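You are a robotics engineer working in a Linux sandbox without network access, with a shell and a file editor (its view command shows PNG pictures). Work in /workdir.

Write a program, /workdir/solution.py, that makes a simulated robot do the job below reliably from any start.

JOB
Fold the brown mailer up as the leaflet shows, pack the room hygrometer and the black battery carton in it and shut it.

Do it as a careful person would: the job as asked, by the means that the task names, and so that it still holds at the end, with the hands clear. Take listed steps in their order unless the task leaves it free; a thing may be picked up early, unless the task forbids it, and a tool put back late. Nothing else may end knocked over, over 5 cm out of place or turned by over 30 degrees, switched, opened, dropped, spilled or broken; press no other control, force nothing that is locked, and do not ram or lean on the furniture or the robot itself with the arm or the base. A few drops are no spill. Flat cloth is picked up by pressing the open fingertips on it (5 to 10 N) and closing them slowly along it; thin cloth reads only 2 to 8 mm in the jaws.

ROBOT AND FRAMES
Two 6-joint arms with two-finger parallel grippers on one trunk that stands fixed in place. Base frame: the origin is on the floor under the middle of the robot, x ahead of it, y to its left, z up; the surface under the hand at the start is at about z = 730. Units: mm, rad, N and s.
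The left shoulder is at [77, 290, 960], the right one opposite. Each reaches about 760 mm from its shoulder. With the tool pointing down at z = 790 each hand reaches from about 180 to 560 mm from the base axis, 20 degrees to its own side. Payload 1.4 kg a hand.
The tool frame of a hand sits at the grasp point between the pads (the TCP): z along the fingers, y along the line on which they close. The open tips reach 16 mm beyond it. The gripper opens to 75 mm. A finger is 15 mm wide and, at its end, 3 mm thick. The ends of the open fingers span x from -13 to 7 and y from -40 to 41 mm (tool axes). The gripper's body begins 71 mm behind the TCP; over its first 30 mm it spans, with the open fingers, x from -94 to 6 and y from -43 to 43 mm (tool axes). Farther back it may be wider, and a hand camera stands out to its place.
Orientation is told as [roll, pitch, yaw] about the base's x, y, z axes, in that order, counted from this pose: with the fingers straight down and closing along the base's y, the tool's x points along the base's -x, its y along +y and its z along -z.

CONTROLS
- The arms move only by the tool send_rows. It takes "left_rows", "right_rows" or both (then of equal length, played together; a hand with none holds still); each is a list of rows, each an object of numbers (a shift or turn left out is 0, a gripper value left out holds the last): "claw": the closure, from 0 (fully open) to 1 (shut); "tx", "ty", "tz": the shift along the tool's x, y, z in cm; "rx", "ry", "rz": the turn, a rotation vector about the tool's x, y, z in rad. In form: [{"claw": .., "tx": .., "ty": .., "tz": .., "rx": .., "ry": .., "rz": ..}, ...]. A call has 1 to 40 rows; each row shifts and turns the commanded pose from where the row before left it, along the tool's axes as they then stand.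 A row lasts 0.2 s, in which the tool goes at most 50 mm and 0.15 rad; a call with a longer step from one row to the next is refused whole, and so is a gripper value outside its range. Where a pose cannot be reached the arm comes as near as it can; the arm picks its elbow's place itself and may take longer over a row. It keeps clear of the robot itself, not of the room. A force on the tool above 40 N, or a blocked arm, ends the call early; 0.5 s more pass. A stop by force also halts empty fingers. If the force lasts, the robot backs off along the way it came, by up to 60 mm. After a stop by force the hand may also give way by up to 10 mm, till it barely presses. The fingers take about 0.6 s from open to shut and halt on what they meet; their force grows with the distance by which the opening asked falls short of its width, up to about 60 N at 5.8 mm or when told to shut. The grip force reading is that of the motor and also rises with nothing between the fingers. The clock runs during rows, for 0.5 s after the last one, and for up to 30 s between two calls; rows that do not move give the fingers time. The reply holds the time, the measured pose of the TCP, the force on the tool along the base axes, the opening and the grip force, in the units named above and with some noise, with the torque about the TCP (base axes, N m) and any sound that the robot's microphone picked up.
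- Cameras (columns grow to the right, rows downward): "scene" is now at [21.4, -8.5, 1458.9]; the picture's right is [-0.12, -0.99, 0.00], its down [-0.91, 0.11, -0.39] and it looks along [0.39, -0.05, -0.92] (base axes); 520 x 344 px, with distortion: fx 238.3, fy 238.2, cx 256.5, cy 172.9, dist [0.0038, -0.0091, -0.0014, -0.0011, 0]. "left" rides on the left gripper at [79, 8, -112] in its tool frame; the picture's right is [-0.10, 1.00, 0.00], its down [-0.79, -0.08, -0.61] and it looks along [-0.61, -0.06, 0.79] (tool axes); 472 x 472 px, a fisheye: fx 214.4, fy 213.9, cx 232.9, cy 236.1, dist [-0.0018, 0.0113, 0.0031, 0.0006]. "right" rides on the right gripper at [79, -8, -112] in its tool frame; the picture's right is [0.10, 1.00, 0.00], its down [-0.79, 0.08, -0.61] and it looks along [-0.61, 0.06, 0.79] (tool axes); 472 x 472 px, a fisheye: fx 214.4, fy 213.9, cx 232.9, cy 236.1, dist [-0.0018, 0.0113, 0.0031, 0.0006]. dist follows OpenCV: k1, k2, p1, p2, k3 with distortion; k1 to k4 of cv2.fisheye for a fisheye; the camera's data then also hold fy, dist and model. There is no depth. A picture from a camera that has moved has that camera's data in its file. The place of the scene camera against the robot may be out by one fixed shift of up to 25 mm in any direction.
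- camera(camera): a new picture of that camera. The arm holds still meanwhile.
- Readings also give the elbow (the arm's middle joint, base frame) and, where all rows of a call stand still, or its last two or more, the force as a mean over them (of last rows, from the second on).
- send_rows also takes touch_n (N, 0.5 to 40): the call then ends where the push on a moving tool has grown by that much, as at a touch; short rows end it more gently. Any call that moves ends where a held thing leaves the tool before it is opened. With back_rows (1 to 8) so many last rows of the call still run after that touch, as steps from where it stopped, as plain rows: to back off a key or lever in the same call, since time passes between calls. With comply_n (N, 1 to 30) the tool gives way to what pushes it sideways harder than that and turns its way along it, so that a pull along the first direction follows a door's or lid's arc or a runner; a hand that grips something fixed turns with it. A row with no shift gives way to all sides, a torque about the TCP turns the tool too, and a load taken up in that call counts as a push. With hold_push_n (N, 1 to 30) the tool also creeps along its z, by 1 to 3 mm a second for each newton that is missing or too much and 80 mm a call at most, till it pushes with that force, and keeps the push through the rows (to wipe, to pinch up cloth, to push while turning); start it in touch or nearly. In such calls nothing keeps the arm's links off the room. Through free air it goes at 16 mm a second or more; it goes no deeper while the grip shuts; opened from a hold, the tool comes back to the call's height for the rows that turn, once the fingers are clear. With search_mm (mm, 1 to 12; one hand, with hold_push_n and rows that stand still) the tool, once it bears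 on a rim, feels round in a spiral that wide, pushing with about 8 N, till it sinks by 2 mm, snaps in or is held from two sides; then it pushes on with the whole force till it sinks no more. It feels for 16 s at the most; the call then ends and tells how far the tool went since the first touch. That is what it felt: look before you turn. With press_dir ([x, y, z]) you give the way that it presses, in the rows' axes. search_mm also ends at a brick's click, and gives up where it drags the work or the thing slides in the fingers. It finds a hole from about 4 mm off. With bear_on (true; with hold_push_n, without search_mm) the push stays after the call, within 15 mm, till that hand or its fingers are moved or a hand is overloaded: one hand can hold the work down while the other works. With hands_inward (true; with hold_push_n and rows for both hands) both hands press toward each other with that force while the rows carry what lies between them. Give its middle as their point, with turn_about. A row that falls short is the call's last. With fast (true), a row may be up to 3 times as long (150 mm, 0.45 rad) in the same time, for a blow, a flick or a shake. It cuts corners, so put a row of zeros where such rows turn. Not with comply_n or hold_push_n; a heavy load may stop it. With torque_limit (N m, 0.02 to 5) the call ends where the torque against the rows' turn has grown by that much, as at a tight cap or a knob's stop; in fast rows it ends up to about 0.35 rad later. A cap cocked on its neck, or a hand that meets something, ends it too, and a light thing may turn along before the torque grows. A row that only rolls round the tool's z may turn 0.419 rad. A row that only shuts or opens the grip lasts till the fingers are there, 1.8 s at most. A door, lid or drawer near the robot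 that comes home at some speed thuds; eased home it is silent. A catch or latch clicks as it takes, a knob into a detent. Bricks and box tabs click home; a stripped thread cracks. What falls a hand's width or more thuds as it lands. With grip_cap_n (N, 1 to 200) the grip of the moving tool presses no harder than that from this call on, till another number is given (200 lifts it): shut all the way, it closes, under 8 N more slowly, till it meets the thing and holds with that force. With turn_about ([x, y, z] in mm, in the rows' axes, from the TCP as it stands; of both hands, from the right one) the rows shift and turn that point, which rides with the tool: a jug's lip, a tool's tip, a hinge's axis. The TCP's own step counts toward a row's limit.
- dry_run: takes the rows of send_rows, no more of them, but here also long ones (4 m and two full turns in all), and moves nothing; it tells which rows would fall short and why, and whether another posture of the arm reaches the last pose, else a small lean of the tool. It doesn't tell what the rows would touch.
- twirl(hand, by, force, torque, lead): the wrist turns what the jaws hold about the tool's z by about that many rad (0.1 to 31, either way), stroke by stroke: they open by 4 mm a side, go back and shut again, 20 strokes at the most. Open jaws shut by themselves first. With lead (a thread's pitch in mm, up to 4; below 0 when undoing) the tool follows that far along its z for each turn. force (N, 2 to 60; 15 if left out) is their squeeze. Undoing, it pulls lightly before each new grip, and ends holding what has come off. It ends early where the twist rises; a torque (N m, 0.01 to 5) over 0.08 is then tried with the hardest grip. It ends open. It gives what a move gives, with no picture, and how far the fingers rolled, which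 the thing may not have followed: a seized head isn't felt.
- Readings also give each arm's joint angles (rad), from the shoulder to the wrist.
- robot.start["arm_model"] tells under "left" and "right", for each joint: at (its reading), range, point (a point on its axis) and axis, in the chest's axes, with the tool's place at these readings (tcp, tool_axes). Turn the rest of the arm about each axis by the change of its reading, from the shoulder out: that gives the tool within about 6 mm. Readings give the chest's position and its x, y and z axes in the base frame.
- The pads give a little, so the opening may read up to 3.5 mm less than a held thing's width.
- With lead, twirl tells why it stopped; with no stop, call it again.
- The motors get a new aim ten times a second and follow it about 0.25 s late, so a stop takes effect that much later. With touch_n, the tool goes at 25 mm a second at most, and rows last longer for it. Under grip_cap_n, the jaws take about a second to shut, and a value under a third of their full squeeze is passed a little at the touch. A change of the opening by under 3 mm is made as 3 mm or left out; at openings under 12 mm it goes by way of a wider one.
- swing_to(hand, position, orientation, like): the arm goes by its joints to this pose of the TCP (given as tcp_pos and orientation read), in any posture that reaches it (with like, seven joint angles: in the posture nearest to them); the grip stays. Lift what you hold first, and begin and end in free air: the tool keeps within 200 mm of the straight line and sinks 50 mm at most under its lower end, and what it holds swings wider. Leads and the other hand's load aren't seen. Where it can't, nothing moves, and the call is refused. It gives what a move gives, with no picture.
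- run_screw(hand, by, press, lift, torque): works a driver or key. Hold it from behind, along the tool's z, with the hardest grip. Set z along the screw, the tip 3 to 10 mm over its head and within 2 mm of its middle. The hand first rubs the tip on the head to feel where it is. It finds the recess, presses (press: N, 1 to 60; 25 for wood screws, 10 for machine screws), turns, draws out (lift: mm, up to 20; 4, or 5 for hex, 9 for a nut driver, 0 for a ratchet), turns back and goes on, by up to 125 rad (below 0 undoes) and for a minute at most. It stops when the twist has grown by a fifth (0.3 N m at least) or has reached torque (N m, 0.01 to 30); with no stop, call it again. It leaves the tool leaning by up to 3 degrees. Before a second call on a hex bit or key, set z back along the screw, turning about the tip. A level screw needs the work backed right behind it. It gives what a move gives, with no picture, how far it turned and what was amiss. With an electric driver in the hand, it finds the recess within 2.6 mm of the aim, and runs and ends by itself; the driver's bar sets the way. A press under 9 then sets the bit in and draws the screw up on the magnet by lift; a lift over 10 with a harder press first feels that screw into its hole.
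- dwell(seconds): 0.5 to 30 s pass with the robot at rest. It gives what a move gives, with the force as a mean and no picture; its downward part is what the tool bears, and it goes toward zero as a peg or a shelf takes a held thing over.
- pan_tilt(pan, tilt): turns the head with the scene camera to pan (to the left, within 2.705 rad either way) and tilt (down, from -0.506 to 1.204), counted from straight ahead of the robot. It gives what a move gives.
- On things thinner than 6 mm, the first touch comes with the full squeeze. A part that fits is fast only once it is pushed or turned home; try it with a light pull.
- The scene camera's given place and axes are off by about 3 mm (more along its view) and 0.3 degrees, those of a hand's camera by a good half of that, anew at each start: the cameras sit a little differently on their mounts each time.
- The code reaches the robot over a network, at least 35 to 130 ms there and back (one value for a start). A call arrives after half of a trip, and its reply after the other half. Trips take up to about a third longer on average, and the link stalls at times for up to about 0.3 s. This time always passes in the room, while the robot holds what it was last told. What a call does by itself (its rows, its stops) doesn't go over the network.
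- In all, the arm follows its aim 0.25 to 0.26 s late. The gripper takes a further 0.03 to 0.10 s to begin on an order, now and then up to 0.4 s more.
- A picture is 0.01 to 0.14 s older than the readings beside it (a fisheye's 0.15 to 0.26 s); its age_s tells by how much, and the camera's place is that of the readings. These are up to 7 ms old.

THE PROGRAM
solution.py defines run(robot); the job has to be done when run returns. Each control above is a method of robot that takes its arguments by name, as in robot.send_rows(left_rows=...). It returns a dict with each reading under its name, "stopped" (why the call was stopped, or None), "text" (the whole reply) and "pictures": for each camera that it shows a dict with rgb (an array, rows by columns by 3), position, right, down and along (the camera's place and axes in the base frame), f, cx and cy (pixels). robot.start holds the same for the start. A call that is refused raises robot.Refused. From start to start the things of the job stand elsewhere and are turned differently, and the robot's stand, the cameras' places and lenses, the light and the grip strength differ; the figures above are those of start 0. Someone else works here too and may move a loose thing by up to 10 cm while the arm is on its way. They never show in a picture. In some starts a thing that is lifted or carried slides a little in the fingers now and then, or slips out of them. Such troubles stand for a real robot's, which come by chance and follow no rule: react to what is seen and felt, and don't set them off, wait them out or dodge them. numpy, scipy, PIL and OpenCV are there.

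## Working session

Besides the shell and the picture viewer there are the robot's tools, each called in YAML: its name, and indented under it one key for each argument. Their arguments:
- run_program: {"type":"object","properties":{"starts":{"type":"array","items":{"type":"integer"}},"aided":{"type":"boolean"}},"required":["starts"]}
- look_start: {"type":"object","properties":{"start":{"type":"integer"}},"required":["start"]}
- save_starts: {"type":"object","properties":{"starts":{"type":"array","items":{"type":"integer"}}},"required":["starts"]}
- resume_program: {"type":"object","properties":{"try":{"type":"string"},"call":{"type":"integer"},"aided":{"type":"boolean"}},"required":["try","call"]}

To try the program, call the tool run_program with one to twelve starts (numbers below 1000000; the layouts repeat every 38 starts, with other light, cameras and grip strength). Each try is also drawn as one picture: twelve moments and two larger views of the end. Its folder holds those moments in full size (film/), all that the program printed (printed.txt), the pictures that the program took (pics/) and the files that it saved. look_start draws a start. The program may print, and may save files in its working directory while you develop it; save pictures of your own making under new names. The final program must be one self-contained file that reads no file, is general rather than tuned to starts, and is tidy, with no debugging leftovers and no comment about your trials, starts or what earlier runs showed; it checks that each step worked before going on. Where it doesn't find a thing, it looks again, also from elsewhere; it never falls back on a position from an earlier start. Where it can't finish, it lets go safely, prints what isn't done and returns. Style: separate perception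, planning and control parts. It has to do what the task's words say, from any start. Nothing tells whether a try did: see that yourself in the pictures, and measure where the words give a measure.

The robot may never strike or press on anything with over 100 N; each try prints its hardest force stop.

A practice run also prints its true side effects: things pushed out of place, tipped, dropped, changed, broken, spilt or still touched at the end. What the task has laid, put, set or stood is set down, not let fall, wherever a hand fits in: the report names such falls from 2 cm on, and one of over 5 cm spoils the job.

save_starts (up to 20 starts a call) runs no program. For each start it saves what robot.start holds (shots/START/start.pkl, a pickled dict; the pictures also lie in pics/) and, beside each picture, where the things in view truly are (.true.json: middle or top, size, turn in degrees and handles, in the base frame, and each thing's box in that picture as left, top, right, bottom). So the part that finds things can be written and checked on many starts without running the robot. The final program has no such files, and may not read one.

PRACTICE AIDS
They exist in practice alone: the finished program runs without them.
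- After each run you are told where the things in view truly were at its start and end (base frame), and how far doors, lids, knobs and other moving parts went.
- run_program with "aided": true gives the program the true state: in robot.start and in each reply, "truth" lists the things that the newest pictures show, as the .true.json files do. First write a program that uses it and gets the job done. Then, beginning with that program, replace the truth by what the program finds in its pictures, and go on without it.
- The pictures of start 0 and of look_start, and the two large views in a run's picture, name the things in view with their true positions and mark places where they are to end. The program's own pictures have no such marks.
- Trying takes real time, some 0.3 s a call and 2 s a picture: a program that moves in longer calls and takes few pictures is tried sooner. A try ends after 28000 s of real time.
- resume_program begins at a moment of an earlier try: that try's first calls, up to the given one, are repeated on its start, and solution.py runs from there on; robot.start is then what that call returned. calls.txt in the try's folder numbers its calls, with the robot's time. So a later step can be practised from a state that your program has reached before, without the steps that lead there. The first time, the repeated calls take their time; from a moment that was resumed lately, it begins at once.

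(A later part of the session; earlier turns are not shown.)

run_program:
  starts: [40,41,42,44,45,46,47,48,49,59]
  aided: true

```text
start 40: the program ran to its end; ended at 885 s after 447 calls; force stops 0; side effects: none; picture: runs/116_start40/film.png
truly, at the start (base frame, mm): brown mailer middle [386.0, -88.0, 731.0], turned -110.0 degrees; room hygrometer middle [356.0, 325.0, 740.0], turned 175.0 degrees; brown mailer inside top [390.0, -89.0, 733.0], turned -110.0 degrees; black battery carton middle [393.0, -377.0, 738.0], turned -125.0 degrees; brown mailer left front ear middle [342.0, 72.0, 731.0], turned to -0.0 degrees (shut 90.0, open 0.0); brown mailer front wall middle [294.0, -54.0, 731.0], turned to 0.0 degrees (shut 90.0, open 0.0); brown mailer right wall top middle [325.0, -252.0, 731.0], turned to 0.0 degrees (shut 90.0, open 0.0); brown mailer right outer wall middle [337.0, -219.0, 731.0], turned to 0.0 degrees (shut 90.0, open 0.0); brown mailer right inner wall middle [314.0, -284.0, 731.0], turned to 0.0 degrees (shut 90.0, open 0.0); brown mailer right front ear middle [249.0, -181.0, 731.0], turned to -0.0 degrees (shut 90.0, open 0.0); brown mailer left outer wall middle [434.0, 43.0, 731.0], turned to 0.0 degrees (shut 90.0, open 0.0); brown mailer left wall top middle [447.0, 76.0, 731.0], turned to 0.0 degrees (shut 90.0, open 0.0); brown mailer right back ear middle [430.0, -248.0, 731.0], turned to 0.0 degrees (shut 90.0, open 0.0); brown mailer left inner wall middle [458.0, 108.0, 731.0], turned to 0.0 degrees (shut 90.0, open 0.0); brown mailer back wall middle [478.0, -122.0, 731.0], turned to -0.0 degrees (shut 90.0, open 0.0); brown mailer right lid wing middle [528.0, -269.0, 731.0], turned to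 0.0 degrees (shut 90.0, open 0.0)
truly, at the end (base frame, mm): brown mailer middle [495.0, -405.0, 731.0], turned -81.0 degrees; brown mailer front wall middle [428.0, -416.0, 763.0], turned to 89.3 degrees (shut 90.0, open 0.0); brown mailer tuck flap middle [431.0, -415.0, 763.0], turned to 89.2 degrees (shut 90.0, open 0.0); blue plug middle [425.0, -502.0, 736.0], turned -2.0 degrees; spacer middle [434.0, 550.0, 743.0], turned -90.0 degrees; shield roof middle [445.0, 448.0, 738.0], turned -90.0 degrees; brown mailer lid middle [495.0, -405.0, 793.0], turned to 90.4 degrees (shut 90.0, open 0.0); brown mailer right wall top middle [510.0, -509.0, 795.0], turned to 80.6 degrees (shut 90.0, open 0.0); red plug middle [463.0, -549.0, 736.0], turned -3.0 degrees; spacer middle [478.0, 550.0, 743.0], turned -90.0 degrees; brown mailer right inner wall middle [510.0, -506.0, 765.0], turned to 98.7 degrees (shut 90.0, open 0.0); brown mailer right outer wall middle [511.0, -513.0, 763.0], turned to 89.6 degrees (shut 90.0, open 0.0); brown mailer left front ear middle [442.0, -307.0, 762.0], turned to 89.6 degrees (shut 90.0, open 0.0); brown mailer left wall top middle [479.0, -301.0, 795.0], turned to 83.1 degrees (shut 90.0, open 0.0); right peg strip middle [500.0, 550.0, 736.0], turned -90.0 degrees; thumb nut middle [518.0, 480.0, 737.0], turned -90.0 degrees
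truly, parts that move: brown mailer left front ear turns from 90 (shut) to 0 (open) degrees: -0 at the start, -25.4 to 171.4 on the way, 89.6 at the end; brown mailer front wall turns from 90 (shut) to 0 (open) degrees: 0 at the start, 0 to 147.7 on the way, 89.3 at the end; brown mailer right wall top turns from 90 (shut) to 0 (open) degrees: 0 at the start, 0 to 99.4 on the way, 80.6 at the end; brown mailer right outer wall turns from 90 (shut) to 0 (open) degrees: 0 at the start, -1.1 to 90.4 on the way, 89.6 at the end; brown mailer right inner wall turns from 90 (shut) to 0 (open) degrees: 0 at the start, 0 to 110.6 on the way, 98.7 at the end; brown mailer right front ear turns from 90 (shut) to 0 (open) degrees: -0 at the start, -8.8 to 171.6 on the way, 89.6 at the end; brown mailer left outer wall turns from 90 (shut) to 0 (open) degrees: 0 at the start, 0 to 90.4 on the way, 89.6 at the end; brown mailer left wall top turns from 90 (shut) to 0 (open) degrees: 0 at the start, 0 to 98.6 on the way, 83.1 at the end

start 41: the program ran to its end; ended at 750 s after 383 calls; force stops 0; side effects: none; picture: runs/116_start41/film.png
truly, at the start (base frame, mm): brown mailer middle [384.0, 139.0, 731.0], turned -97.0 degrees; room hygrometer middle [361.0, 440.0, 740.0], turned 38.0 degrees; brown mailer inside top [388.0, 139.0, 733.0], turned -97.0 degrees; black battery carton middle [409.0, -231.0, 738.0], turned 93.0 degrees; blue plug middle [474.0, -400.0, 736.0], turned 0.0 degrees; red plug middle [513.0, -428.0, 736.0], turned 0.0 degrees; yellow plug middle [552.0, -400.0, 736.0], turned 0.0 degrees; green plug middle [591.0, -430.0, 735.0], turned 0.0 degrees; brown mailer left front ear middle [305.0, 285.0, 731.0], turned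 to -0.0 degrees (shut 90.0, open 0.0); brown mailer left outer wall middle [401.0, 278.0, 731.0], turned to 0.0 degrees (shut 90.0, open 0.0); brown mailer front wall middle [287.0, 151.0, 731.0], turned to 0.0 degrees (shut 90.0, open 0.0); brown mailer left wall top middle [405.0, 313.0, 731.0], turned to 0.0 degrees (shut 90.0, open 0.0); brown mailer left inner wall middle [410.0, 347.0, 731.0], turned to 0.0 degrees (shut 90.0, open 0.0); brown mailer left back ear middle [497.0, 261.0, 731.0], turned to 0.0 degrees (shut 90.0, open 0.0); brown mailer back wall middle [482.0, 127.0, 731.0], turned to -0.0 degrees (shut 90.0, open 0.0); brown mailer right front ear middle [272.0, 17.0, 731.0], turned to -0.0 degrees (shut 90.0, open 0.0)
truly, at the end (base frame, mm): brown mailer middle [388.0, 62.0, 731.0], turned -93.0 degrees; black battery carton middle [374.0, 12.0, 741.0], turned 178.0 degrees; blue plug middle [474.0, -400.0, 736.0], turned 0.0 degrees; shield roof middle [495.0, 548.0, 738.0], turned -90.0 degrees; red plug middle [513.0, -428.0, 736.0], turned 0.0 degrees; spacer middle [484.0, 650.0, 743.0], turned -90.0 degrees; yellow plug middle [552.0, -400.0, 736.0], turned 0.0 degrees; brown mailer left wall top middle [393.0, 168.0, 795.0], turned to 81.7 degrees (shut 90.0, open 0.0); thumb nut middle [568.0, 520.0, 737.0], turned -90.0 degrees; spacer middle [528.0, 650.0, 743.0], turned -90.0 degrees; brown mailer left front ear middle [356.0, 169.0, 762.0], turned to 89.6 degrees (shut 90.0, open 0.0); thumb nut middle [568.0, 580.0, 737.0], turned -90.0 degrees; brown mailer left outer wall middle [393.0, 171.0, 763.0], turned to 89.6 degrees (shut 90.0, open 0.0); brown mailer left inner wall middle [393.0, 164.0, 764.0], turned to 97.6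 degrees (shut 90.0, open 0.0); brown mailer left lid wing middle [392.0, 160.0, 769.0], turned to 89.6 degrees (shut 90.0, open 0.0); green plug middle [591.0, -430.0, 735.0], turned 0.0 degrees
truly, parts that move: brown mailer left front ear turns from 90 (shut) to 0 (open) degrees: -0 at the start, -25.2 to 171.4 on the way, 89.6 at the end; brown mailer left outer wall turns from 90 (shut) to 0 (open) degrees: 0 at the start, 0 to 90.4 on the way, 89.6 at the end; brown mailer front wall turns from 90 (shut) to 0 (open) degrees: 0 at the start, 0 to 147.6 on the way, 89.2 at the end; brown mailer left wall top turns from 90 (shut) to 0 (open) degrees: 0 at the start, 0 to 99.3 on the way, 81.7 at the end; brown mailer left inner wall turns from 90 (shut) to 0 (open) degrees: 0 at the start, 0 to 108.7 on the way, 97.6 at the end; brown mailer left back ear turns from 90 (shut) to 0 (open) degrees: 0 at the start, 0 to 164.2 on the way, 89.6 at the end; brown mailer back wall turns from 90 (shut) to 0 (open) degrees: -0 at the start, -0 to 91.2 on the way, 91 at the end; brown mailer right front ear turns from 90 (shut) to 0 (open) degrees: -0 at the start, -25.2 to 171.7 on the way, 89.6 at the end

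start 42: the program ran to its end; ended at 708 s after 380 calls; force stops 0; side effects: none; picture: runs/116_start42/film.png
truly, at the start (base frame, mm): brown mailer middle [387.0, 26.0, 731.0], turned -123.0 degrees; room hygrometer middle [334.0, 314.0, 740.0], turned 144.0 degrees; brown mailer inside top [390.0, 24.0, 733.0], turned -123.0 degrees; black battery carton middle [332.0, -293.0, 738.0], turned -59.0 degrees; brown mailer right back ear middle [395.0, -140.0, 731.0], turned to 0.0 degrees (shut 90.0, open 0.0); brown mailer right wall top middle [292.0, -121.0, 731.0], turned to 0.0 degrees (shut 90.0, open 0.0); brown mailer right outer wall middle [311.0, -92.0, 731.0], turned to 0.0 degrees (shut 90.0, open 0.0); brown mailer right inner wall middle [273.0, -150.0, 731.0], turned to 0.0 degrees (shut 90.0, open 0.0); brown mailer right lid wing middle [486.0, -182.0, 731.0], turned to 0.0 degrees (shut 90.0, open 0.0); brown mailer back wall middle [469.0, -27.0, 731.0], turned to -0.0 degrees (shut 90.0, open 0.0); brown mailer right front ear middle [232.0, -35.0, 731.0], turned to -0.0 degrees (shut 90.0, open 0.0); brown mailer lid middle [550.0, -79.0, 731.0], turned to 0.0 degrees (shut 90.0, open 0.0); brown mailer left front ear middle [379.0, 192.0, 731.0], turned to -0.0 degrees (shut 90.0, open 0.0); brown mailer front wall middle [305.0, 79.0, 731.0], turned to 0.0 degrees (shut 90.0, open 0.0); brown mailer tuck flap middle [628.0, -130.0, 731.0], turned to -0.0 degrees (shut 90.0, open 0.0); brown mailer left outer wall middle [463.0, 144.0, 731.0], turned to 0.0 degrees (shut 90.0, open 0.0)
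truly, at the end (base frame, mm): brown mailer middle [380.0, 19.0, 731.0], turned -90.0 degrees; blue plug middle [424.0, -450.0, 736.0], turned 0.0 degrees; shield roof middle [445.0, 498.0, 738.0], turned -90.0 degrees; spacer middle [434.0, 600.0, 743.0], turned -90.0 degrees; red plug middle [463.0, -478.0, 736.0], turned 0.0 degrees; spacer middle [478.0, 600.0, 743.0], turned -90.0 degrees; yellow plug middle [502.0, -450.0, 736.0], turned 0.0 degrees; thumb nut middle [518.0, 470.0, 737.0], turned -90.0 degrees; thumb nut middle [518.0, 530.0, 737.0], turned -90.0 degrees; right peg strip middle [500.0, 600.0, 736.0], turned -90.0 degrees; spacer middle [522.0, 600.0, 743.0], turned -90.0 degrees; green plug middle [541.0, -480.0, 735.0], turned 0.0 degrees; shield base middle [465.0, 710.0, 787.0], turned -90.0 degrees; solar cell middle [578.0, 500.0, 735.0], turned -90.0 degrees; spacer middle [566.0, 600.0, 743.0], turned -90.0 degrees; brown mailer left wall top middle [381.0, 124.0, 795.0], turned to 80.3 degrees (shut 90.0, open 0.0)
truly, parts that move: brown mailer right back ear turns from 90 (shut) to 0 (open) degrees: 0 at the start, 0 to 167.4 on the way, 89.6 at the end; brown mailer right wall top turns from 90 (shut) to 0 (open) degrees: 0 at the start, 0 to 98.8 on the way, 82 at the end; brown mailer right outer wall turns from 90 (shut) to 0 (open) degrees: 0 at the start, 0 to 90.4 on the way, 89.6 at the end; brown mailer right inner wall turns from 90 (shut) to 0 (open) degrees: 0 at the start, 0 to 106.7 on the way, 97.3 at the end; brown mailer right lid wing turns from 90 (shut) to 0 (open) degrees: 0 at the start, 0 to 172 on the way, 94.3 at the end; brown mailer back wall turns from 90 (shut) to 0 (open) degrees: -0 at the start,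 -0.1 to 91.2 on the way, 91 at the end; brown mailer right front ear turns from 90 (shut) to 0 (open) degrees: -0 at the start, -24.9 to 172 on the way, 89.6 at the end; brown mailer lid turns from 90 (shut) to 0 (open) degrees: 0 at the start, -1.4 to 91 on the way, 91 at the end

start 44: the program ran to its end; ended at 661 s after 338 calls; force stops 0; side effects: none; picture: runs/116_start44/film.png
truly, at the start (base frame, mm): brown mailer middle [414.0, 13.0, 731.0], turned -60.0 degrees; room hygrometer middle [458.0, 406.0, 740.0], turned 98.0 degrees; brown mailer inside top [418.0, 14.0, 733.0], turned -60.0 degrees; black battery carton middle [421.0, -272.0, 738.0], turned -153.0 degrees; brown mailer left wall top middle [328.0, 165.0, 731.0], turned to 0.0 degrees (shut 90.0, open 0.0); brown mailer left inner wall middle [311.0, 194.0, 731.0], turned to 0.0 degrees (shut 90.0, open 0.0); brown mailer left outer wall middle [345.0, 134.0, 731.0], turned to 0.0 degrees (shut 90.0, open 0.0); brown mailer front wall middle [329.0, -36.0, 731.0], turned to 0.0 degrees (shut 90.0, open 0.0); brown mailer left front ear middle [263.0, 82.0, 731.0], turned to -0.0 degrees (shut 90.0, open 0.0); brown mailer right front ear middle [397.0, -152.0, 731.0], turned to -0.0 degrees (shut 90.0, open 0.0); brown mailer left back ear middle [432.0, 178.0, 731.0], turned to 0.0 degrees (shut 90.0, open 0.0); brown mailer right outer wall middle [483.0, -109.0, 731.0], turned to 0.0 degrees (shut 90.0, open 0.0); brown mailer back wall middle [500.0, 61.0, 731.0], turned to -0.0 degrees (shut 90.0, open 0.0); brown mailer right wall top middle [500.0, -140.0, 731.0], turned to 0.0 degrees (shut 90.0, open 0.0); brown mailer left lid wing middle [525.0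, 214.0, 731.0], turned to 0.0 degrees (shut 90.0, open 0.0); brown mailer right inner wall middle [517.0, -169.0, 731.0], turned to 0.0 degrees (shut 90.0, open 0.0)
truly, at the end (base frame, mm): brown mailer middle [411.0, 20.0, 731.0], turned -94.0 degrees; black battery carton middle [401.0, -27.0, 741.0], turned -5.0 degrees; blue plug middle [474.0, -400.0, 736.0], turned 0.0 degrees; shield roof middle [495.0, 548.0, 738.0], turned -90.0 degrees; red plug middle [513.0, -428.0, 736.0], turned 0.0 degrees; spacer middle [484.0, 650.0, 743.0], turned -90.0 degrees; yellow plug middle [552.0, -400.0, 736.0], turned 0.0 degrees; thumb nut middle [568.0, 520.0, 737.0], turned -90.0 degrees; spacer middle [528.0, 650.0, 743.0], turned -90.0 degrees; thumb nut middle [568.0, 580.0, 737.0], turned -90.0 degrees; green plug middle [591.0, -430.0, 735.0], turned 0.0 degrees; right peg strip middle [550.0, 650.0, 736.0], turned -90.0 degrees; spacer middle [572.0, 650.0, 743.0], turned -90.0 degrees; brown mailer left wall top middle [418.0, 125.0, 795.0], turned to 82.3 degrees (shut 90.0, open 0.0); brown mailer left front ear middle [381.0, 127.0, 762.0], turned to 89.6 degrees (shut 90.0, open 0.0); solar cell middle [628.0, 550.0, 735.0], turned -90.0 degrees
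truly, parts that move: brown mailer left wall top turns from 90 (shut) to 0 (open) degrees: 0 at the start, 0 to 98.8 on the way, 82.3 at the end; brown mailer left inner wall turns from 90 (shut) to 0 (open) degrees: 0 at the start, 0 to 106.8 on the way, 97 at the end; brown mailer left outer wall turns from 90 (shut) to 0 (open) degrees: 0 at the start, 0 to 90.4 on the way, 89.6 at the end; brown mailer front wall turns from 90 (shut) to 0 (open) degrees: 0 at the start, 0 to 148.3 on the way, 89.2 at the end; brown mailer left front ear turns from 90 (shut) to 0 (open) degrees: -0 at the start, -27.6 to 172 on the way, 89.6 at the end; brown mailer right front ear turns from 90 (shut) to 0 (open) degrees: -0 at the start, -9.9 to 171.1 on the way, 89.6 at the end; brown mailer left back ear turns from 90 (shut) to 0 (open) degrees: 0 at the start, 0 to 172 on the way, 89.6 at the end; brown mailer right outer wall turns from 90 (shut) to 0 (open) degrees: 0 at the start, 0 to 90.4 on the way, 89.6 at the end

start 45: the program ran to its end; ended at 731 s after 376 calls; force stops 0; side effects: none; picture: runs/116_start45/film.png
truly, at the start (base frame, mm): brown mailer middle [352.0, 66.0, 731.0], turned -104.0 degrees; room hygrometer middle [322.0, 367.0, 740.0], turned -81.0 degrees; brown mailer inside top [356.0, 65.0, 733.0], turned -104.0 degrees; black battery carton middle [330.0, -233.0, 738.0], turned -102.0 degrees; brown mailer right outer wall middle [318.0, -70.0, 731.0], turned to 0.0 degrees (shut 90.0, open 0.0); brown mailer right wall top middle [310.0, -104.0, 731.0], turned to 0.0 degrees (shut 90.0, open 0.0); brown mailer right inner wall middle [302.0, -137.0, 731.0], turned to 0.0 degrees (shut 90.0, open 0.0);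 brown mailer right back ear middle [413.0, -88.0, 731.0], turned to 0.0 degrees (shut 90.0, open 0.0); brown mailer right front ear middle [226.0, -41.0, 731.0], turned to -0.0 degrees (shut 90.0, open 0.0); brown mailer left front ear middle [291.0, 220.0, 731.0], turned to -0.0 degrees (shut 90.0, open 0.0); brown mailer left outer wall middle [386.0, 202.0, 731.0], turned to 0.0 degrees (shut 90.0, open 0.0); brown mailer left wall top middle [395.0, 236.0, 731.0], turned to 0.0 degrees (shut 90.0, open 0.0); brown mailer left inner wall middle [403.0, 269.0, 731.0], turned to 0.0 degrees (shut 90.0, open 0.0); brown mailer back wall middle [448.0, 42.0, 731.0], turned to -0.0 degrees (shut 90.0, open 0.0); brown mailer front wall middle [258.0, 90.0, 731.0], turned to 0.0 degrees (shut 90.0, open 0.0); brown mailer right lid wing middle [513.0, -98.0, 731.0], turned to 0.0 degrees (shut 90.0, open 0.0)
truly, at the end (base frame, mm): brown mailer middle [373.0, 60.0, 731.0], turned -92.0 degrees; black battery carton middle [366.0, 13.0, 741.0], turned -90.0 degrees; blue plug middle [424.0, -400.0, 736.0], turned 0.0 degrees; shield roof middle [445.0, 548.0, 738.0], turned -90.0 degrees; red plug middle [463.0, -428.0, 736.0], turned 0.0 degrees; spacer middle [434.0, 650.0, 743.0], turned -90.0 degrees; thumb nut middle [518.0, 520.0, 737.0], turned -90.0 degrees; yellow plug middle [502.0, -400.0, 736.0], turned 0.0 degrees; spacer middle [478.0, 650.0, 743.0], turned -90.0 degrees; thumb nut middle [518.0, 580.0, 737.0], turned -90.0 degrees; green plug middle [541.0, -430.0, 735.0], turned 0.0 degrees; brown mailer left wall top middle [376.0, 165.0, 795.0], turned to 81.0 degrees (shut 90.0, open 0.0); right peg strip middle [500.0, 650.0, 736.0], turned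 -90.0 degrees; brown mailer left front ear middle [339.0, 166.0, 762.0], turned to 89.6 degrees (shut 90.0, open 0.0); spacer middle [522.0, 650.0, 743.0], turned -90.0 degrees; brown mailer left outer wall middle [376.0, 169.0, 763.0], turned to 89.6 degrees (shut 90.0, open 0.0)
truly, parts that move: brown mailer right outer wall turns from 90 (shut) to 0 (open) degrees: 0 at the start, 0 to 90.4 on the way, 89.6 at the end; brown mailer right wall top turns from 90 (shut) to 0 (open) degrees: 0 at the start, 0 to 99.5 on the way, 80.4 at the end; brown mailer right inner wall turns from 90 (shut) to 0 (open) degrees: 0 at the start, 0 to 110.9 on the way, 98.8 at the end; brown mailer right back ear turns from 90 (shut) to 0 (open) degrees: 0 at the start, 0 to 170 on the way, 89.6 at the end; brown mailer right front ear turns from 90 (shut) to 0 (open) degrees: -0 at the start, -28 to 172 on the way, 89.6 at the end; brown mailer left front ear turns from 90 (shut) to 0 (open) degrees: -0 at the start, -28 to 172 on the way, 89.6 at the end; brown mailer left outer wall turns from 90 (shut) to 0 (open) degrees: 0 at the start, -0.2 to 90.4 on the way, 89.6 at the end; brown mailer left wall top turns from 90 (shut) to 0 (open) degrees: 0 at the start, 0 to 99.3 on the way, 81 at the end

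start 46: the program ran to its end; ended at 697 s after 358 calls; force stops 0; side effects: none; picture: runs/116_start46/film.png
truly, at the start (base frame, mm): brown mailer middle [367.0, 66.0, 731.0], turned -108.0 degrees; room hygrometer middle [346.0, 400.0, 740.0], turned 159.0 degrees; brown mailer inside top [370.0, 65.0, 733.0], turned -108.0 degrees; black battery carton middle [346.0, -344.0, 738.0], turned -109.0 degrees; brown mailer right inner wall middle [302.0, -133.0, 731.0], turned to 0.0 degrees (shut 90.0, open 0.0); brown mailer right wall top middle [313.0, -100.0, 731.0], turned to 0.0 degrees (shut 90.0, open 0.0); brown mailer right outer wall middle [323.0, -67.0, 731.0], turned to 0.0 degrees (shut 90.0, open 0.0); brown mailer right back ear middle [417.0, -92.0, 731.0], turned to 0.0 degrees (shut 90.0, open 0.0); brown mailer right front ear middle [233.0, -32.0, 731.0], turned to -0.0 degrees (shut 90.0, open 0.0); brown mailer right lid wing middle [516.0, -109.0, 731.0], turned to 0.0 degrees (shut 90.0, open 0.0); brown mailer back wall middle [460.0, 36.0, 731.0], turned to -0.0 degrees (shut 90.0, open 0.0); shield roof middle [445.0, 498.0, 738.0], turned -90.0 degrees; brown mailer front wall middle [274.0, 96.0, 731.0], turned to 0.0 degrees (shut 90.0, open 0.0); spacer middle [434.0, 600.0, 743.0], turned -90.0 degrees; spacer middle [478.0, 600.0, 743.0], turned -90.0 degrees; brown mailer lid middle [552.0, 6.0, 731.0], turned to 0.0 degrees (shut 90.0, open 0.0)
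truly, at the end (base frame, mm): brown mailer middle [372.0, 55.0, 731.0], turned -91.0 degrees; blue plug middle [424.0, -450.0, 736.0], turned 0.0 degrees; shield roof middle [445.0, 498.0, 738.0], turned -90.0 degrees; red plug middle [463.0, -478.0, 736.0], turned 0.0 degrees; spacer middle [434.0, 600.0, 743.0], turned -90.0 degrees; yellow plug middle [502.0, -450.0, 736.0], turned 0.0 degrees; spacer middle [478.0, 600.0, 743.0], turned -90.0 degrees; thumb nut middle [518.0, 470.0, 737.0], turned -90.0 degrees; thumb nut middle [518.0, 530.0, 737.0], turned -90.0 degrees; right peg strip middle [500.0, 600.0, 736.0], turned -90.0 degrees; green plug middle [541.0, -480.0, 735.0], turned 0.0 degrees; spacer middle [522.0, 600.0, 743.0], turned -90.0 degrees; shield base middle [465.0, 710.0, 787.0], turned -90.0 degrees; brown mailer left wall top middle [375.0, 160.0, 795.0], turned to 81.7 degrees (shut 90.0, open 0.0); brown mailer left front ear middle [338.0, 161.0, 762.0], turned to 89.6 degrees (shut 90.0, open 0.0); solar cell middle [578.0, 500.0, 735.0], turned -90.0 degrees
truly, parts that move: brown mailer right inner wall turns from 90 (shut) to 0 (open) degrees: 0 at the start, 0 to 111 on the way, 99 at the end; brown mailer right wall top turns from 90 (shut) to 0 (open) degrees: 0 at the start, -0.1 to 99 on the way, 80.3 at the end; brown mailer right outer wall turns from 90 (shut) to 0 (open) degrees: 0 at the start, -0.5 to 90.4 on the way, 89.6 at the end; brown mailer right back ear turns from 90 (shut) to 0 (open) degrees: 0 at the start, 0 to 172 on the way, 89.6 at the end; brown mailer right front ear turns from 90 (shut) to 0 (open) degrees: -0 at the start, -9.5 to 163.6 on the way, 89.6 at the end; brown mailer right lid wing turns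 from 90 (shut) to 0 (open) degrees: 0 at the start, 0 to 172 on the way, 93.6 at the end; brown mailer back wall turns from 90 (shut) to 0 (open) degrees: -0 at the start, -0.1 to 91.2 on the way, 91 at the end; brown mailer front wall turns from 90 (shut) to 0 (open) degrees: 0 at the start, 0 to 148.2 on the way, 89.2 at the end

start 47: the program ran to its end; ended at 609 s after 338 calls; force stops 0; side effects: none; picture: runs/116_start47/film.png
truly, at the start (base frame, mm): brown mailer middle [417.0, 10.0, 731.0], turned -63.0 degrees; room hygrometer middle [437.0, 317.0, 740.0], turned 103.0 degrees; brown mailer inside top [421.0, 12.0, 733.0], turned -63.0 degrees; black battery carton middle [505.0, -390.0, 738.0], turned 166.0 degrees; brown mailer left wall top middle [337.0, 165.0, 731.0], turned to 0.0 degrees (shut 90.0, open 0.0); brown mailer left outer wall middle [353.0, 134.0, 731.0], turned to 0.0 degrees (shut 90.0, open 0.0); brown mailer left inner wall middle [321.0, 196.0, 731.0], turned to 0.0 degrees (shut 90.0, open 0.0); brown mailer left back ear middle [441.0, 174.0, 731.0], turned to 0.0 degrees (shut 90.0, open 0.0); brown mailer left front ear middle [269.0, 85.0, 731.0], turned to -0.0 degrees (shut 90.0, open 0.0); brown mailer left lid wing middle [536.0, 208.0, 731.0], turned to 0.0 degrees (shut 90.0, open 0.0); brown mailer back wall middle [504.0, 55.0, 731.0], turned to -0.0 degrees (shut 90.0, open 0.0); brown mailer front wall middle [331.0, -35.0, 731.0], turned to 0.0 degrees (shut 90.0, open 0.0); brown mailer lid middle [590.0, 100.0, 731.0], turned to 0.0 degrees (shut 90.0, open 0.0); brown mailer right outer wall middle [482.0, -114.0, 731.0], turned to 0.0 degrees (shut 90.0, open 0.0); brown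 mailer right back ear middle [565.0, -65.0, 731.0], turned to 0.0 degrees (shut 90.0, open 0.0); brown mailer tuck flap middle [672.0, 143.0, 731.0], turned to -0.0 degrees (shut 90.0, open 0.0)
truly, at the end (base frame, mm): brown mailer middle [383.0, 18.0, 731.0], turned -90.0 degrees; room hygrometer middle [373.0, 57.0, 743.0], turned 0.0 degrees; brown mailer inside top [387.0, 18.0, 733.0], turned -90.0 degrees; black battery carton middle [373.0, -25.0, 741.0], turned 178.0 degrees; blue plug middle [524.0, -500.0, 736.0], turned 0.0 degrees; spacer middle [534.0, 550.0, 743.0], turned -90.0 degrees; shield roof middle [545.0, 448.0, 738.0], turned -90.0 degrees; red plug middle [563.0, -528.0, 736.0], turned 0.0 degrees; spacer middle [578.0, 550.0, 743.0], turned -90.0 degrees; brown mailer left lid wing middle [452.0, 138.0, 861.0], turned to 1.3 degrees (shut 90.0, open 0.0); yellow plug middle [602.0, -500.0, 736.0], turned 0.0 degrees; brown mailer left wall top middle [383.0, 123.0, 795.0], turned to 81.6 degrees (shut 90.0, open 0.0); right peg strip middle [600.0, 550.0, 736.0], turned -90.0 degrees; shield base middle [565.0, 660.0, 787.0], turned -90.0 degrees; thumb nut middle [618.0, 480.0, 737.0], turned -90.0 degrees; thumb nut middle [618.0, 420.0, 737.0], turned -90.0 degrees
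truly, parts that move: brown mailer left wall top turns from 90 (shut) to 0 (open) degrees: 0 at the start, 0 to 99.6 on the way, 81.6 at the end; brown mailer left outer wall turns from 90 (shut) to 0 (open) degrees: 0 at the start, 0 to 90.4 on the way, 89.6 at the end; brown mailer left inner wall turns from 90 (shut) to 0 (open) degrees: 0 at the start, 0 to 106.5 on the way, 97.7 at the end; brown mailer left back ear turns from 90 (shut) to 0 (open) degrees: 0 at the start, 0 to 172 on the way, 89.6 at the end; brown mailer left front ear turns from 90 (shut) to 0 (open) degrees: -0 at the start, -26 to 171.6 on the way, 89.6 at the end; brown mailer left lid wing turns from 90 (shut) to 0 (open) degrees: 0 at the start, 0 to 1.4 on the way, 1.3 at the end; brown mailer back wall turns from 90 (shut) to 0 (open) degrees: -0 at the start, -0.1 to 89.3 on the way, 89.3 at the end; brown mailer front wall turns from 90 (shut) to 0 (open) degrees: 0 at the start, 0 to 147.9 on the way, 88.9 at the end

start 48: the program ran to its end; ended at 871 s after 428 calls; force stops 1, the hardest at 40 N; side effects: none; picture: runs/116_start48/film.png
truly, at the start (base frame, mm): brown mailer middle [380.0, 104.0, 731.0], turned -97.0 degrees; room hygrometer middle [322.0, 440.0, 740.0], turned -59.0 degrees; brown mailer inside top [384.0, 103.0, 733.0], turned -97.0 degrees; black battery carton middle [334.0, -258.0, 738.0], turned -141.0 degrees; brown mailer right front ear middle [267.0, -18.0, 731.0], turned to -0.0 degrees (shut 90.0, open 0.0); brown mailer right outer wall middle [362.0, -35.0, 731.0], turned to 0.0 degrees (shut 90.0, open 0.0); brown mailer right wall top middle [357.0, -70.0, 731.0], turned to 0.0 degrees (shut 90.0, open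 0.0); brown mailer right inner wall middle [353.0, -104.0, 731.0], turned to 0.0 degrees (shut 90.0, open 0.0); brown mailer left front ear middle [301.0, 250.0, 731.0], turned to -0.0 degrees (shut 90.0, open 0.0); brown mailer front wall middle [283.0, 116.0, 731.0], turned to 0.0 degrees (shut 90.0, open 0.0); brown mailer left outer wall middle [397.0, 242.0, 731.0], turned to 0.0 degrees (shut 90.0, open 0.0); brown mailer left wall top middle [402.0, 277.0, 731.0], turned to 0.0 degrees (shut 90.0, open 0.0); brown mailer left inner wall middle [406.0, 311.0, 731.0], turned to 0.0 degrees (shut 90.0, open 0.0); brown mailer right back ear middle [458.0, -42.0, 731.0], turned to 0.0 degrees (shut 90.0, open 0.0); brown mailer left back ear middle [493.0, 225.0, 731.0], turned to 0.0 degrees (shut 90.0, open 0.0); brown mailer back wall middle [477.0, 91.0, 731.0], turned to -0.0 degrees (shut 90.0, open 0.0)
truly, at the end (base frame, mm): brown mailer middle [408.0, -76.0, 731.0], turned -79.0 degrees; blue plug middle [424.0, -400.0, 736.0], turned 0.0 degrees; shield roof middle [445.0, 548.0, 738.0], turned -90.0 degrees; red plug middle [463.0, -428.0, 736.0], turned 0.0 degrees; spacer middle [434.0, 650.0, 743.0], turned -90.0 degrees; yellow plug middle [502.0, -400.0, 736.0], turned 0.0 degrees; thumb nut middle [518.0, 520.0, 737.0], turned -90.0 degrees; spacer middle [478.0, 650.0, 743.0], turned -90.0 degrees; thumb nut middle [518.0, 580.0, 737.0], turned -90.0 degrees; green plug middle [541.0, -430.0, 735.0], turned 0.0 degrees; right peg strip middle [500.0, 650.0, 736.0], turned -90.0 degrees; brown mailer right wall top middle [428.0, -179.0, 795.0], turned to 80.4 degrees (shut 90.0, open 0.0); spacer middle [522.0, 650.0, 743.0], turned -90.0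 degrees; brown mailer right outer wall middle [429.0, -182.0, 763.0], turned to 89.6 degrees (shut 90.0, open 0.0); solar cell middle [578.0, 550.0, 735.0], turned -90.0 degrees; brown mailer right inner wall middle [428.0, -175.0, 765.0], turned to 98.9 degrees (shut 90.0, open 0.0)
truly, parts that move: brown mailer right front ear turns from 90 (shut) to 0 (open) degrees: -0 at the start, -22.2 to 172 on the way, 89.6 at the end; brown mailer right outer wall turns from 90 (shut) to 0 (open) degrees: 0 at the start, 0 to 90.4 on the way, 89.6 at the end; brown mailer right wall top turns from 90 (shut) to 0 (open) degrees: 0 at the start, 0 to 98.4 on the way, 80.4 at the end; brown mailer right inner wall turns from 90 (shut) to 0 (open) degrees: 0 at the start, 0 to 109.8 on the way, 98.9 at the end; brown mailer left front ear turns from 90 (shut) to 0 (open) degrees: -0 at the start, -22.2 to 168.2 on the way, 89.6 at the end; brown mailer front wall turns from 90 (shut) to 0 (open) degrees: 0 at the start, 0 to 146.4 on the way, 89.4 at the end; brown mailer left outer wall turns from 90 (shut) to 0 (open) degrees: 0 at the start, 0 to 90.4 on the way, 89.6 at the end; brown mailer left wall top turns from 90 (shut) to 0 (open) degrees: 0 at the start, 0 to 99.4 on the way, 83.2 at the end

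start 49: the program ran to its end; ended at 719 s after 376 calls; force stops 0; side effects: none; picture: runs/116_start49/film.png
truly, at the start (base frame, mm): brown mailer middle [341.0, 68.0, 731.0], turned -78.0 degrees; room hygrometer middle [403.0, 375.0, 740.0], turned 16.0 degrees; brown mailer inside top [345.0, 69.0, 733.0], turned -78.0 degrees; black battery carton middle [416.0, -227.0, 738.0], turned -27.0 degrees; brown mailer right outer wall middle [370.0, -69.0, 731.0], turned to 0.0 degrees (shut 90.0, open 0.0); brown mailer right front ear middle [274.0, -83.0, 731.0], turned to -0.0 degrees (shut 90.0, open 0.0); brown mailer right wall top middle [377.0, -103.0, 731.0], turned to 0.0 degrees (shut 90.0, open 0.0); brown mailer left inner wall middle [299.0, 273.0, 731.0], turned to 0.0 degrees (shut 90.0, open 0.0); brown mailer left wall top middle [306.0, 240.0, 731.0], turned to 0.0 degrees (shut 90.0, open 0.0); brown mailer left back ear middle [408.0, 220.0, 731.0], turned to 0.0 degrees (shut 90.0, open 0.0); brown mailer right inner wall middle [384.0, -136.0, 731.0], turned to 0.0 degrees (shut 90.0, open 0.0); brown mailer left outer wall middle [313.0, 205.0, 731.0], turned to 0.0 degrees (shut 90.0, open 0.0); brown mailer right back ear middle [464.0, -44.0, 731.0], turned to 0.0 degrees (shut 90.0, open 0.0); brown mailer front wall middle [246.0, 48.0, 731.0], turned to 0.0 degrees (shut 90.0, open 0.0); brown mailer left lid wing middle [509.0, 227.0, 731.0], turned to 0.0 degrees (shut 90.0, open 0.0); brown mailer left front ear middle [219.0, 181.0, 731.0], turned to -0.0 degrees (shut 90.0, open 0.0)
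truly, at the end (base frame, mm): brown mailer middle [376.0, 56.0, 731.0], turned -92.0 degrees; black battery carton middle [364.0, 7.0, 741.0], turned -2.0 degrees; blue plug middle [474.0, -400.0, 736.0], turned 0.0 degrees; shield roof middle [495.0, 548.0, 738.0], turned -90.0 degrees; red plug middle [513.0, -428.0, 736.0], turned 0.0 degrees; spacer middle [484.0, 650.0, 743.0], turned -90.0 degrees; thumb nut middle [568.0, 520.0, 737.0], turned -90.0 degrees; yellow plug middle [552.0, -400.0, 736.0], turned 0.0 degrees; brown mailer left wall top middle [380.0, 161.0, 795.0], turned to 82.2 degrees (shut 90.0, open 0.0); spacer middle [528.0, 650.0, 743.0], turned -90.0 degrees; brown mailer left front ear middle [343.0, 162.0, 762.0], turned to 89.6 degrees (shut 90.0, open 0.0); thumb nut middle [568.0, 580.0, 737.0], turned -90.0 degrees; brown mailer left outer wall middle [381.0, 164.0, 763.0], turned to 89.6 degrees (shut 90.0, open 0.0); brown mailer left inner wall middle [380.0, 157.0, 764.0], turned to 97.0 degrees (shut 90.0, open 0.0); brown mailer left lid wing middle [380.0, 152.0, 769.0], turned to 91.1 degrees (shut 90.0, open 0.0); right peg strip middle [550.0, 650.0, 736.0], turned -90.0 degrees
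truly, parts that move: brown mailer right outer wall turns from 90 (shut) to 0 (open) degrees: 0 at the start, 0 to 90.4 on the way, 89.6 at the end; brown mailer right front ear turns from 90 (shut) to 0 (open) degrees: -0 at the start, -23.3 to 172 on the way, 89.6 at the end; brown mailer right wall top turns from 90 (shut) to 0 (open) degrees: 0 at the start, 0 to 99.6 on the way, 80.7 at the end; brown mailer left inner wall turns from 90 (shut) to 0 (open) degrees: 0 at the start, 0 to 106 on the way, 97 at the end; brown mailer left wall top turns from 90 (shut) to 0 (open) degrees: 0 at the start, 0 to 99.4 on the way, 82.2 at the end; brown mailer left back ear turns from 90 (shut) to 0 (open) degrees: 0 at the start, 0 to 170.1 on the way, 89.6 at the end; brown mailer right inner wall turns from 90 (shut) to 0 (open) degrees: 0 at the start, 0 to 107.1 on the way, 98.5 at the end; brown mailer left outer wall turns from 90 (shut) to 0 (open) degrees: 0 at the start, 0 to 90.4 on the way, 89.6 at the end

start 59: the program ran to its end; ended at 655 s after 346 calls; force stops 0; side effects: none; picture: runs/116_start59/film.png
truly, at the start (base frame, mm): brown mailer middle [281.0, -18.0, 731.0], turned -118.0 degrees; room hygrometer middle [272.0, 274.0, 740.0], turned -126.0 degrees; brown mailer inside top [285.0, -20.0, 733.0], turned -118.0 degrees; black battery carton middle [278.0, -413.0, 738.0], turned 78.0 degrees; brown mailer left outer wall middle [347.0, 105.0, 731.0], turned to 0.0 degrees (shut 90.0, open 0.0); brown mailer left wall top middle [364.0, 136.0, 731.0], turned to 0.0 degrees (shut 90.0, open 0.0); brown mailer left front ear middle [259.0, 146.0, 731.0], turned to -0.0 degrees (shut 90.0, open 0.0); brown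 mailer left inner wall middle [380.0, 166.0, 731.0], turned to 0.0 degrees (shut 90.0, open 0.0); brown mailer left back ear middle [430.0, 55.0, 731.0], turned to 0.0 degrees (shut 90.0, open 0.0); brown mailer front wall middle [195.0, 28.0, 731.0], turned to 0.0 degrees (shut 90.0, open 0.0); brown mailer right back ear middle [303.0, -183.0, 731.0], turned to 0.0 degrees (shut 90.0, open 0.0); brown mailer right lid wing middle [397.0, -217.0, 731.0], turned to 0.0 degrees (shut 90.0, open 0.0); brown mailer back wall middle [368.0, -65.0, 731.0], turned to -0.0 degrees (shut 90.0, open 0.0); brown mailer right wall top middle [198.0, -172.0, 731.0], turned to 0.0 degrees (shut 90.0, open 0.0); brown mailer right outer wall middle [215.0, -142.0, 731.0], turned to 0.0 degrees (shut 90.0, open 0.0); brown mailer right inner wall middle [182.0, -203.0, 731.0], turned to 0.0 degrees (shut 90.0, open 0.0)
truly, at the end (base frame, mm): brown mailer middle [378.0, -41.0, 731.0], turned -92.0 degrees; room hygrometer middle [370.0, -1.0, 743.0], turned 178.0 degrees; brown mailer inside top [382.0, -41.0, 733.0], turned -92.0 degrees; black battery carton middle [371.0, -84.0, 741.0], turned 87.0 degrees; spacer middle [384.0, 500.0, 743.0], turned -90.0 degrees; blue plug middle [374.0, -550.0, 736.0], turned 0.0 degrees; shield roof middle [395.0, 398.0, 738.0], turned -90.0 degrees; spacer middle [428.0, 500.0, 743.0], turned -90.0 degrees; right peg strip middle [450.0, 500.0, 736.0], turned -90.0 degrees; shield base middle [415.0, 610.0, 787.0], turned -90.0 degrees; red plug middle [413.0, -578.0, 736.0], turned 0.0 degrees; spacer middle [472.0, 500.0, 743.0], turned -90.0 degrees; thumb nut middle [468.0, 430.0, 737.0], turned -90.0 degrees; yellow plug middle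 [452.0, -550.0, 736.0], turned 0.0 degrees; thumb nut middle [468.0, 370.0, 737.0], turned -90.0 degrees; spacer middle [516.0, 500.0, 743.0], turned -90.0 degrees
truly, parts that move: brown mailer left outer wall turns from 90 (shut) to 0 (open) degrees: 0 at the start, 0 to 90.4 on the way, 89.6 at the end; brown mailer left wall top turns from 90 (shut) to 0 (open) degrees: 0 at the start, 0 to 98.7 on the way, 80.8 at the end; brown mailer left front ear turns from 90 (shut) to 0 (open) degrees: -0 at the start, -23.3 to 169.2 on the way, 89.6 at the end; brown mailer left inner wall turns from 90 (shut) to 0 (open) degrees: 0 at the start, 0 to 109.6 on the way, 98.5 at the end; brown mailer left back ear turns from 90 (shut) to 0 (open) degrees: 0 at the start, 0 to 166.6 on the way, 89.6 at the end; brown mailer front wall turns from 90 (shut) to 0 (open) degrees: 0 at the start, 0 to 146.9 on the way, 88.9 at the end; brown mailer right back ear turns from 90 (shut) to 0 (open) degrees: 0 at the start, 0 to 167.6 on the way, 89.6 at the end; brown mailer right lid wing turns from 90 (shut) to 0 (open) degrees: 0 at the start, 0 to 1.3 on the way, 1.2 at the end
```

```bash
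cd /workdir; grep '!!\|EXC\|END' runs/116_*/log.txt | cut -c6-240
```

```text
116_start40/log.txt:!! Trouble in packing the battery carton: the black battery carton is not where it was ['pack_carton:146', 'pack:139', 'pick:494']
116_start40/log.txt:!! Trouble in shutting the lid: the lid does not stay shut ['shut:168']
116_start40/log.txt:!! Trouble in shutting the lid: the left hand missed its grip ['shut:162', 'hold_wing:577', 'grip:20']
116_start40/log.txt:!! Trouble in shutting the lid: the left hand missed its grip ['shut:162', 'hold_wing:577', 'grip:20']
116_start40/log.txt:!! Trouble in shutting the lid: the left hand missed its grip ['shut:162', 'hold_wing:577', 'grip:20']
116_start40/log.txt:!! Not done: shutting the lid 
116_start40/log.txt:END 447 lfe=90 F=89 rt=81 ro=90 ri=99 rfe=90 lo=90 lt=83 rbe=90 li=96 B=91 rw=95 lbe=90 lw=90 L=90 T=89
116_start41/log.txt:!! Trouble in packing the battery carton: stopped in row 21 (right hand): the held thing left the tool; the commanded pose is now the measured one ['pack_carton:146', 'pack:139', 'put_in:515', 'move:194']
116_start41/log.txt:!! The mailer is folded, packed and shut. 
116_start41/log.txt:END 383 lfe=90 lo=90 F=89 lt=82 li=98 lbe=90 B=91 rfe=90 ri=98 rt=81 ro=90 lw=90 rbe=90 L=91 T=89 rw=94
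116_start42/log.txt:!! The mailer is folded, packed and shut. 
116_start42/log.txt:END 380 rbe=90 rt=82 ro=90 ri=97 rw=94 B=91 rfe=90 L=91 lfe=90 F=89 T=88 lo=90 li=99 lt=80 lbe=90 lw=92
116_start44/log.txt:!! The mailer is folded, packed and shut. 
116_start44/log.txt:END 338 lt=82 li=97 lo=90 F=89 lfe=90 rfe=90 lbe=90 ro=90 B=91 rt=81 lw=89 ri=98 rbe=90 L=91 rw=95 T=88
116_start45/log.txt:!! Trouble in packing the battery carton: the black battery carton is not where it was ['pack_carton:146', 'pack:139', 'pick:494']
116_start45/log.txt:!! The mailer is folded, packed and shut. 
116_start45/log.txt:END 376 ro=90 rt=80 ri=99 rbe=90 rfe=90 lfe=90 lo=90 lt=81 li=98 B=91 F=89 rw=94 lbe=90 lw=90 L=91 T=89
116_start46/log.txt:!! The mailer is folded, packed and shut. 
116_start46/log.txt:END 358 ri=99 rt=80 ro=90 rbe=90 rfe=90 rw=94 B=91 F=89 L=91 lfe=90 li=98 lt=82 lo=90 lbe=90 lw=90 T=89
116_start47/log.txt:!! Trouble in packing the battery carton: the left hand cannot reach far enough ['pack_carton:146', 'pack:139', 'pick:490', 'move:194']
116_start47/log.txt:!! Trouble in packing the battery carton: the black battery carton is not where it was ['pack_carton:146', 'pack:139', 'pick:494']
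116_start47/log.txt:!! Trouble in packing the battery carton: the left hand cannot reach far enough ['pack_carton:146', 'pack:139', 'pick:490', 'move:194']
116_start47/log.txt:!! Trouble in packing the battery carton: the left hand cannot reach far enough ['pack_carton:146', 'pack:139', 'pick:490', 'move:194']
116_start47/log.txt:!! Not done: packing the battery carton; folding the lid's wings; shutting the lid 
116_start47/log.txt:END 338 lt=82 lo=90 li=98 lbe=90 lfe=90 lw=1 B=89 F=89 L=-0 ro=90 rbe=90 T=0 rfe=90 rt=80 ri=99 rw=1
116_start48/log.txt:!! Trouble in shutting the lid: the lid does not stay shut ['shut:168']
116_start48/log.txt:!! Trouble in shutting the lid: stopped in row 4 (left hand): the arm was blocked (hand on something outside); the commanded pose is now the measured one ['shut:162', 'hold_wing:576', 'trim:200', 'move:194']
116_start48/log.txt:!! Trouble in shutting the lid: the left hand missed its grip ['shut:162', 'hold_wing:577', 'grip:20']
116_start48/log.txt:!! Trouble in shutting the lid: the left hand missed its grip ['shut:162', 'hold_wing:577', 'grip:20']
116_start48/log.txt:!! Not done: shutting the lid 
116_start48/log.txt:END 428 rfe=90 ro=90 rt=80 ri=99 lfe=90 F=89 lo=90 lt=83 li=96 rbe=90 lbe=90 B=91 lw=90 L=90 T=89 rw=93
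116_start49/log.txt:!! The mailer is folded, packed and shut. 
116_start49/log.txt:END 376 ro=90 rfe=90 rt=81 li=97 lt=82 lbe=90 ri=98 lo=90 rbe=90 F=89 lw=91 lfe=90 B=91 L=91 T=89 rw=94
116_start59/log.txt:!! Trouble in packing the battery carton: the right hand cannot reach far enough ['pack_carton:146', 'pack:139', 'pick:490', 'move:194']
116_start59/log.txt:!! Trouble in packing the battery carton: the right hand cannot reach far enough ['pack_carton:146', 'pack:139', 'pick:490', 'move:194']
116_start59/log.txt:!! Trouble in packing the battery carton: the right hand cannot reach far enough ['pack_carton:146', 'pack:139', 'pick:490', 'move:194']
116_start59/log.txt:!! Trouble in packing the battery carton: the right hand cannot reach far enough ['pack_carton:146', 'pack:139', 'pick:490', 'move:194']
116_start59/log.txt:!! Not done: packing the battery carton; folding the lid's wings; shutting the lid 
116_start59/log.txt:END 346 lo=90 lt=81 lfe=90 li=98 lbe=90 F=89 rbe=90 rw=1 B=89 rt=83 ro=90 ri=97 lw=1 L=-0 rfe=90 T=-0
```

```bash
cd /workdir; cp -r src src_bak_0030; for s in 40 48; do grep -B4 -A7 'lid does not stay shut' runs/116_start$s/log.txt | cut -c1-190; done; grep -h -B1 'The mailer is folded' -B2 runs/116_start4[124569]/log.txt | grep LOOK | cut -c1-170;  for s in 47 59 40 45; do echo "## $s"; grep 'SPOT.*carton' runs/116_start$s/log.txt | cut -c1-100 | head -8; done
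```

```text
379 close_lid:635 r 3,-27,64 e3,-1,-4 F-1,2,3 g65 box-1,12,1,y-2 L=89 T=90  
380 close_lid:636 r 6,-31,59 e6,-4,-9 F0,-1,11 g65 box-1,12,1,y-2 L=91  
381 close_lid:638 r 0,-21,150 e0,1,0 F0,0,-2 g73 box-1,12,1,y-2   
382 LOOK r q0.72 c3 n35 s30,29,30,17 tip -3,-33,151 box-4,1,1,y-0  B~87(91) L~70(91)/0.0 T~91(89)/0.6 ri~92(99) lt~86(81)
!! Trouble in shutting the lid: the lid does not stay shut ['shut:168']
383 close_lid:638 r -3,-33,151 e0,1,1 F-1,0,-2 g73 box-4,1,1,y-0   
384 let_go:25 r 22,-41,205 e-1,0,1 F-1,0,-1 g73 box-4,1,1,y-0   
385 rise:41 r 18,-72,222 e-1,1,1 F-1,1,-2 g73 box-4,1,1,y-0   
386 <lambda>:44 r 419,-122,239 e-1,-4,-1 F-2,-3,-2 g73 box-4,1,1,y-0   
387 <lambda>:44 r 423,-118,230 e3,0,-10 F0,-1,2 g73 box-4,1,1,y-0   
388 LOOK s q0.74 c0 n20 at 403,-63,-92 box-3,-1,1,y-0  B~87(91) L~69(91)/0.0 T~92(89)/0.7 ri~92(99) lt~86(81)
389 overlook:63 l -107,-110,210 e-1,-4,0 F-2,-3,-1 g73 box-3,-1,1,y-0   
366 close_lid:635 r 2,-26,62 e2,1,-6 F0,1,5 g64 box2,5,1,y-1 L=91 T=89  
367 close_lid:636 r 3,-27,60 e3,0,-8 F1,-1,16 g64 box2,5,1,y-1   
368 close_lid:638 r 1,-21,147 e1,1,-3 F0,-1,-2 g75 box1,5,1,y-1   
369 LOOK r q0.69 c3 n37 s25,24,29,17 tip 2,-25,147 box3,1,1,y1  L~71(91)/0.0 T~92(88)/0.6 ri~93(99)
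!! Trouble in shutting the lid: the lid does not stay shut ['shut:168']
370 close_lid:638 r 2,-25,147 e1,1,-3 F0,-1,-2 g75 box3,1,1,y1   
371 let_go:25 r 26,-34,201 e0,-1,-3 F0,-1,-2 g75 box3,1,1,y1   
372 rise:41 r 23,-66,218 e-1,0,-2 F-1,-1,-2 g75 box3,1,1,y1   
373 <lambda>:44 r 523,-103,239 e-3,1,-1 F-3,-3,-3 g75 box3,1,1,y1   
374 <lambda>:44 r 521,-108,222 e-4,-4,-18 r-2,0,2 F2,3,1 g75 box3,1,1,y1   
375 LOOK s q0.74 c0 n18 at 380,43,-91 box2,1,1,y1  L~70(91)/0.0 T~93(88)/0.7 ri~93(99)
376 overlook:63 l -106,-84,210 e3,-2,0 F0,-1,2 g74 box2,1,1,y1   
382 LOOK r q0.78 c0 n31 s34,31,27,17 tip 4,-23,146 box2,3,1,y-1  L~87(91)/0.0 T~87(89)/0.5 ri~94(98)
379 LOOK r q0.81 c0 n29 s34,33,25,15 tip 4,-29,148 box1,1,1,y-1  L~88(91)/0.0 T~89(88)/0.7
337 LOOK r q0.78 c0 n40 s44,33,22,16 tip 3,-28,149 box3,5,1,y-0  L~90(91)/0.0 T~90(88)/0.7
375 LOOK r q0.81 c0 n32 s38,26,36,20 tip 2,-22,148 box2,1,1,y-1  B~87(91) L~86(91)/0.0 T~90(89)/0.7 ri~94(99)
357 LOOK r q0.84 c2 n28 s35,37,25,14 tip -8,-24,146 box-9,1,1,y0  B~87(91) L~82(91)/0.0 T~87(89)/0.9
375 LOOK r q0.80 c2 n38 s32,44,38,14 tip -7,-26,145 box-8,2,1,y-0  L~81(91)/0.0 T~86(89)/0.8 ri~93(98)
## 47
3 SPOT s carton 488,-384,164 off -17,6,y-2
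271 SPOT s carton 496,-388,164 off -9,2,y-2
274 SPOT r carton 498,-396,166 off -7,-6,y0
277 SPOT r carton 498,-394,168 off -7,-4,y2
291 SPOT s carton 684,444,-80 off 311,469,y-78
304 SPOT s carton 560,592,-178 off 187,617,y4
307 SPOT l carton 666,574,-6 off 293,599,y-4
323 SPOT s carton 684,440,-90 off 311,465,y-88
## 59
3 SPOT s carton 264,-420,80 off -14,-7,y2
285 SPOT s carton 272,-412,80 off -6,1,y2
288 SPOT r carton 276,-416,82 off -2,-3,y4
291 SPOT r carton 274,-418,78 off -4,-5,y0
305 SPOT s carton 780,-584,-4 off 409,-500,y89
318 SPOT s carton 780,-580,-4 off 409,-496,y89
331 SPOT s carton 780,-580,-4 off 409,-496,y89
344 SPOT s carton 780,-580,-4 off 409,-496,y89
## 40
3 SPOT s carton 412,-376,-122 off 19,1,y3
268 SPOT s carton 392,-376,-122 off -1,1,y3
271 SPOT r carton 394,-380,-124 off 1,-3,y1
274 SPOT r carton 452,-454,-124 off -2,-5,y2
290 SPOT s carton 456,-440,-102 off 2,9,y24
293 SPOT r carton 456,-450,-128 off 2,-1,y-2
296 SPOT r carton 454,-454,-126 off 0,-5,y0
311 SPOT s carton 364,-112,6 off 1,-3,y7
## 45
3 SPOT s carton 328,-220,-98 off -2,13,y4
262 SPOT s carton 328,-232,-100 off -2,1,y2
265 SPOT r carton 328,-232,-104 off -2,1,y-2
268 SPOT r carton 258,-204,-102 off -2,2,y-2
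284 SPOT s carton 264,-204,-100 off 4,2,y0
287 SPOT r carton 256,-206,-100 off -4,0,y0
290 SPOT r carton 258,-204,-102 off -2,2,y-2
304 SPOT s carton 356,16,-88 off 1,1,y1
```

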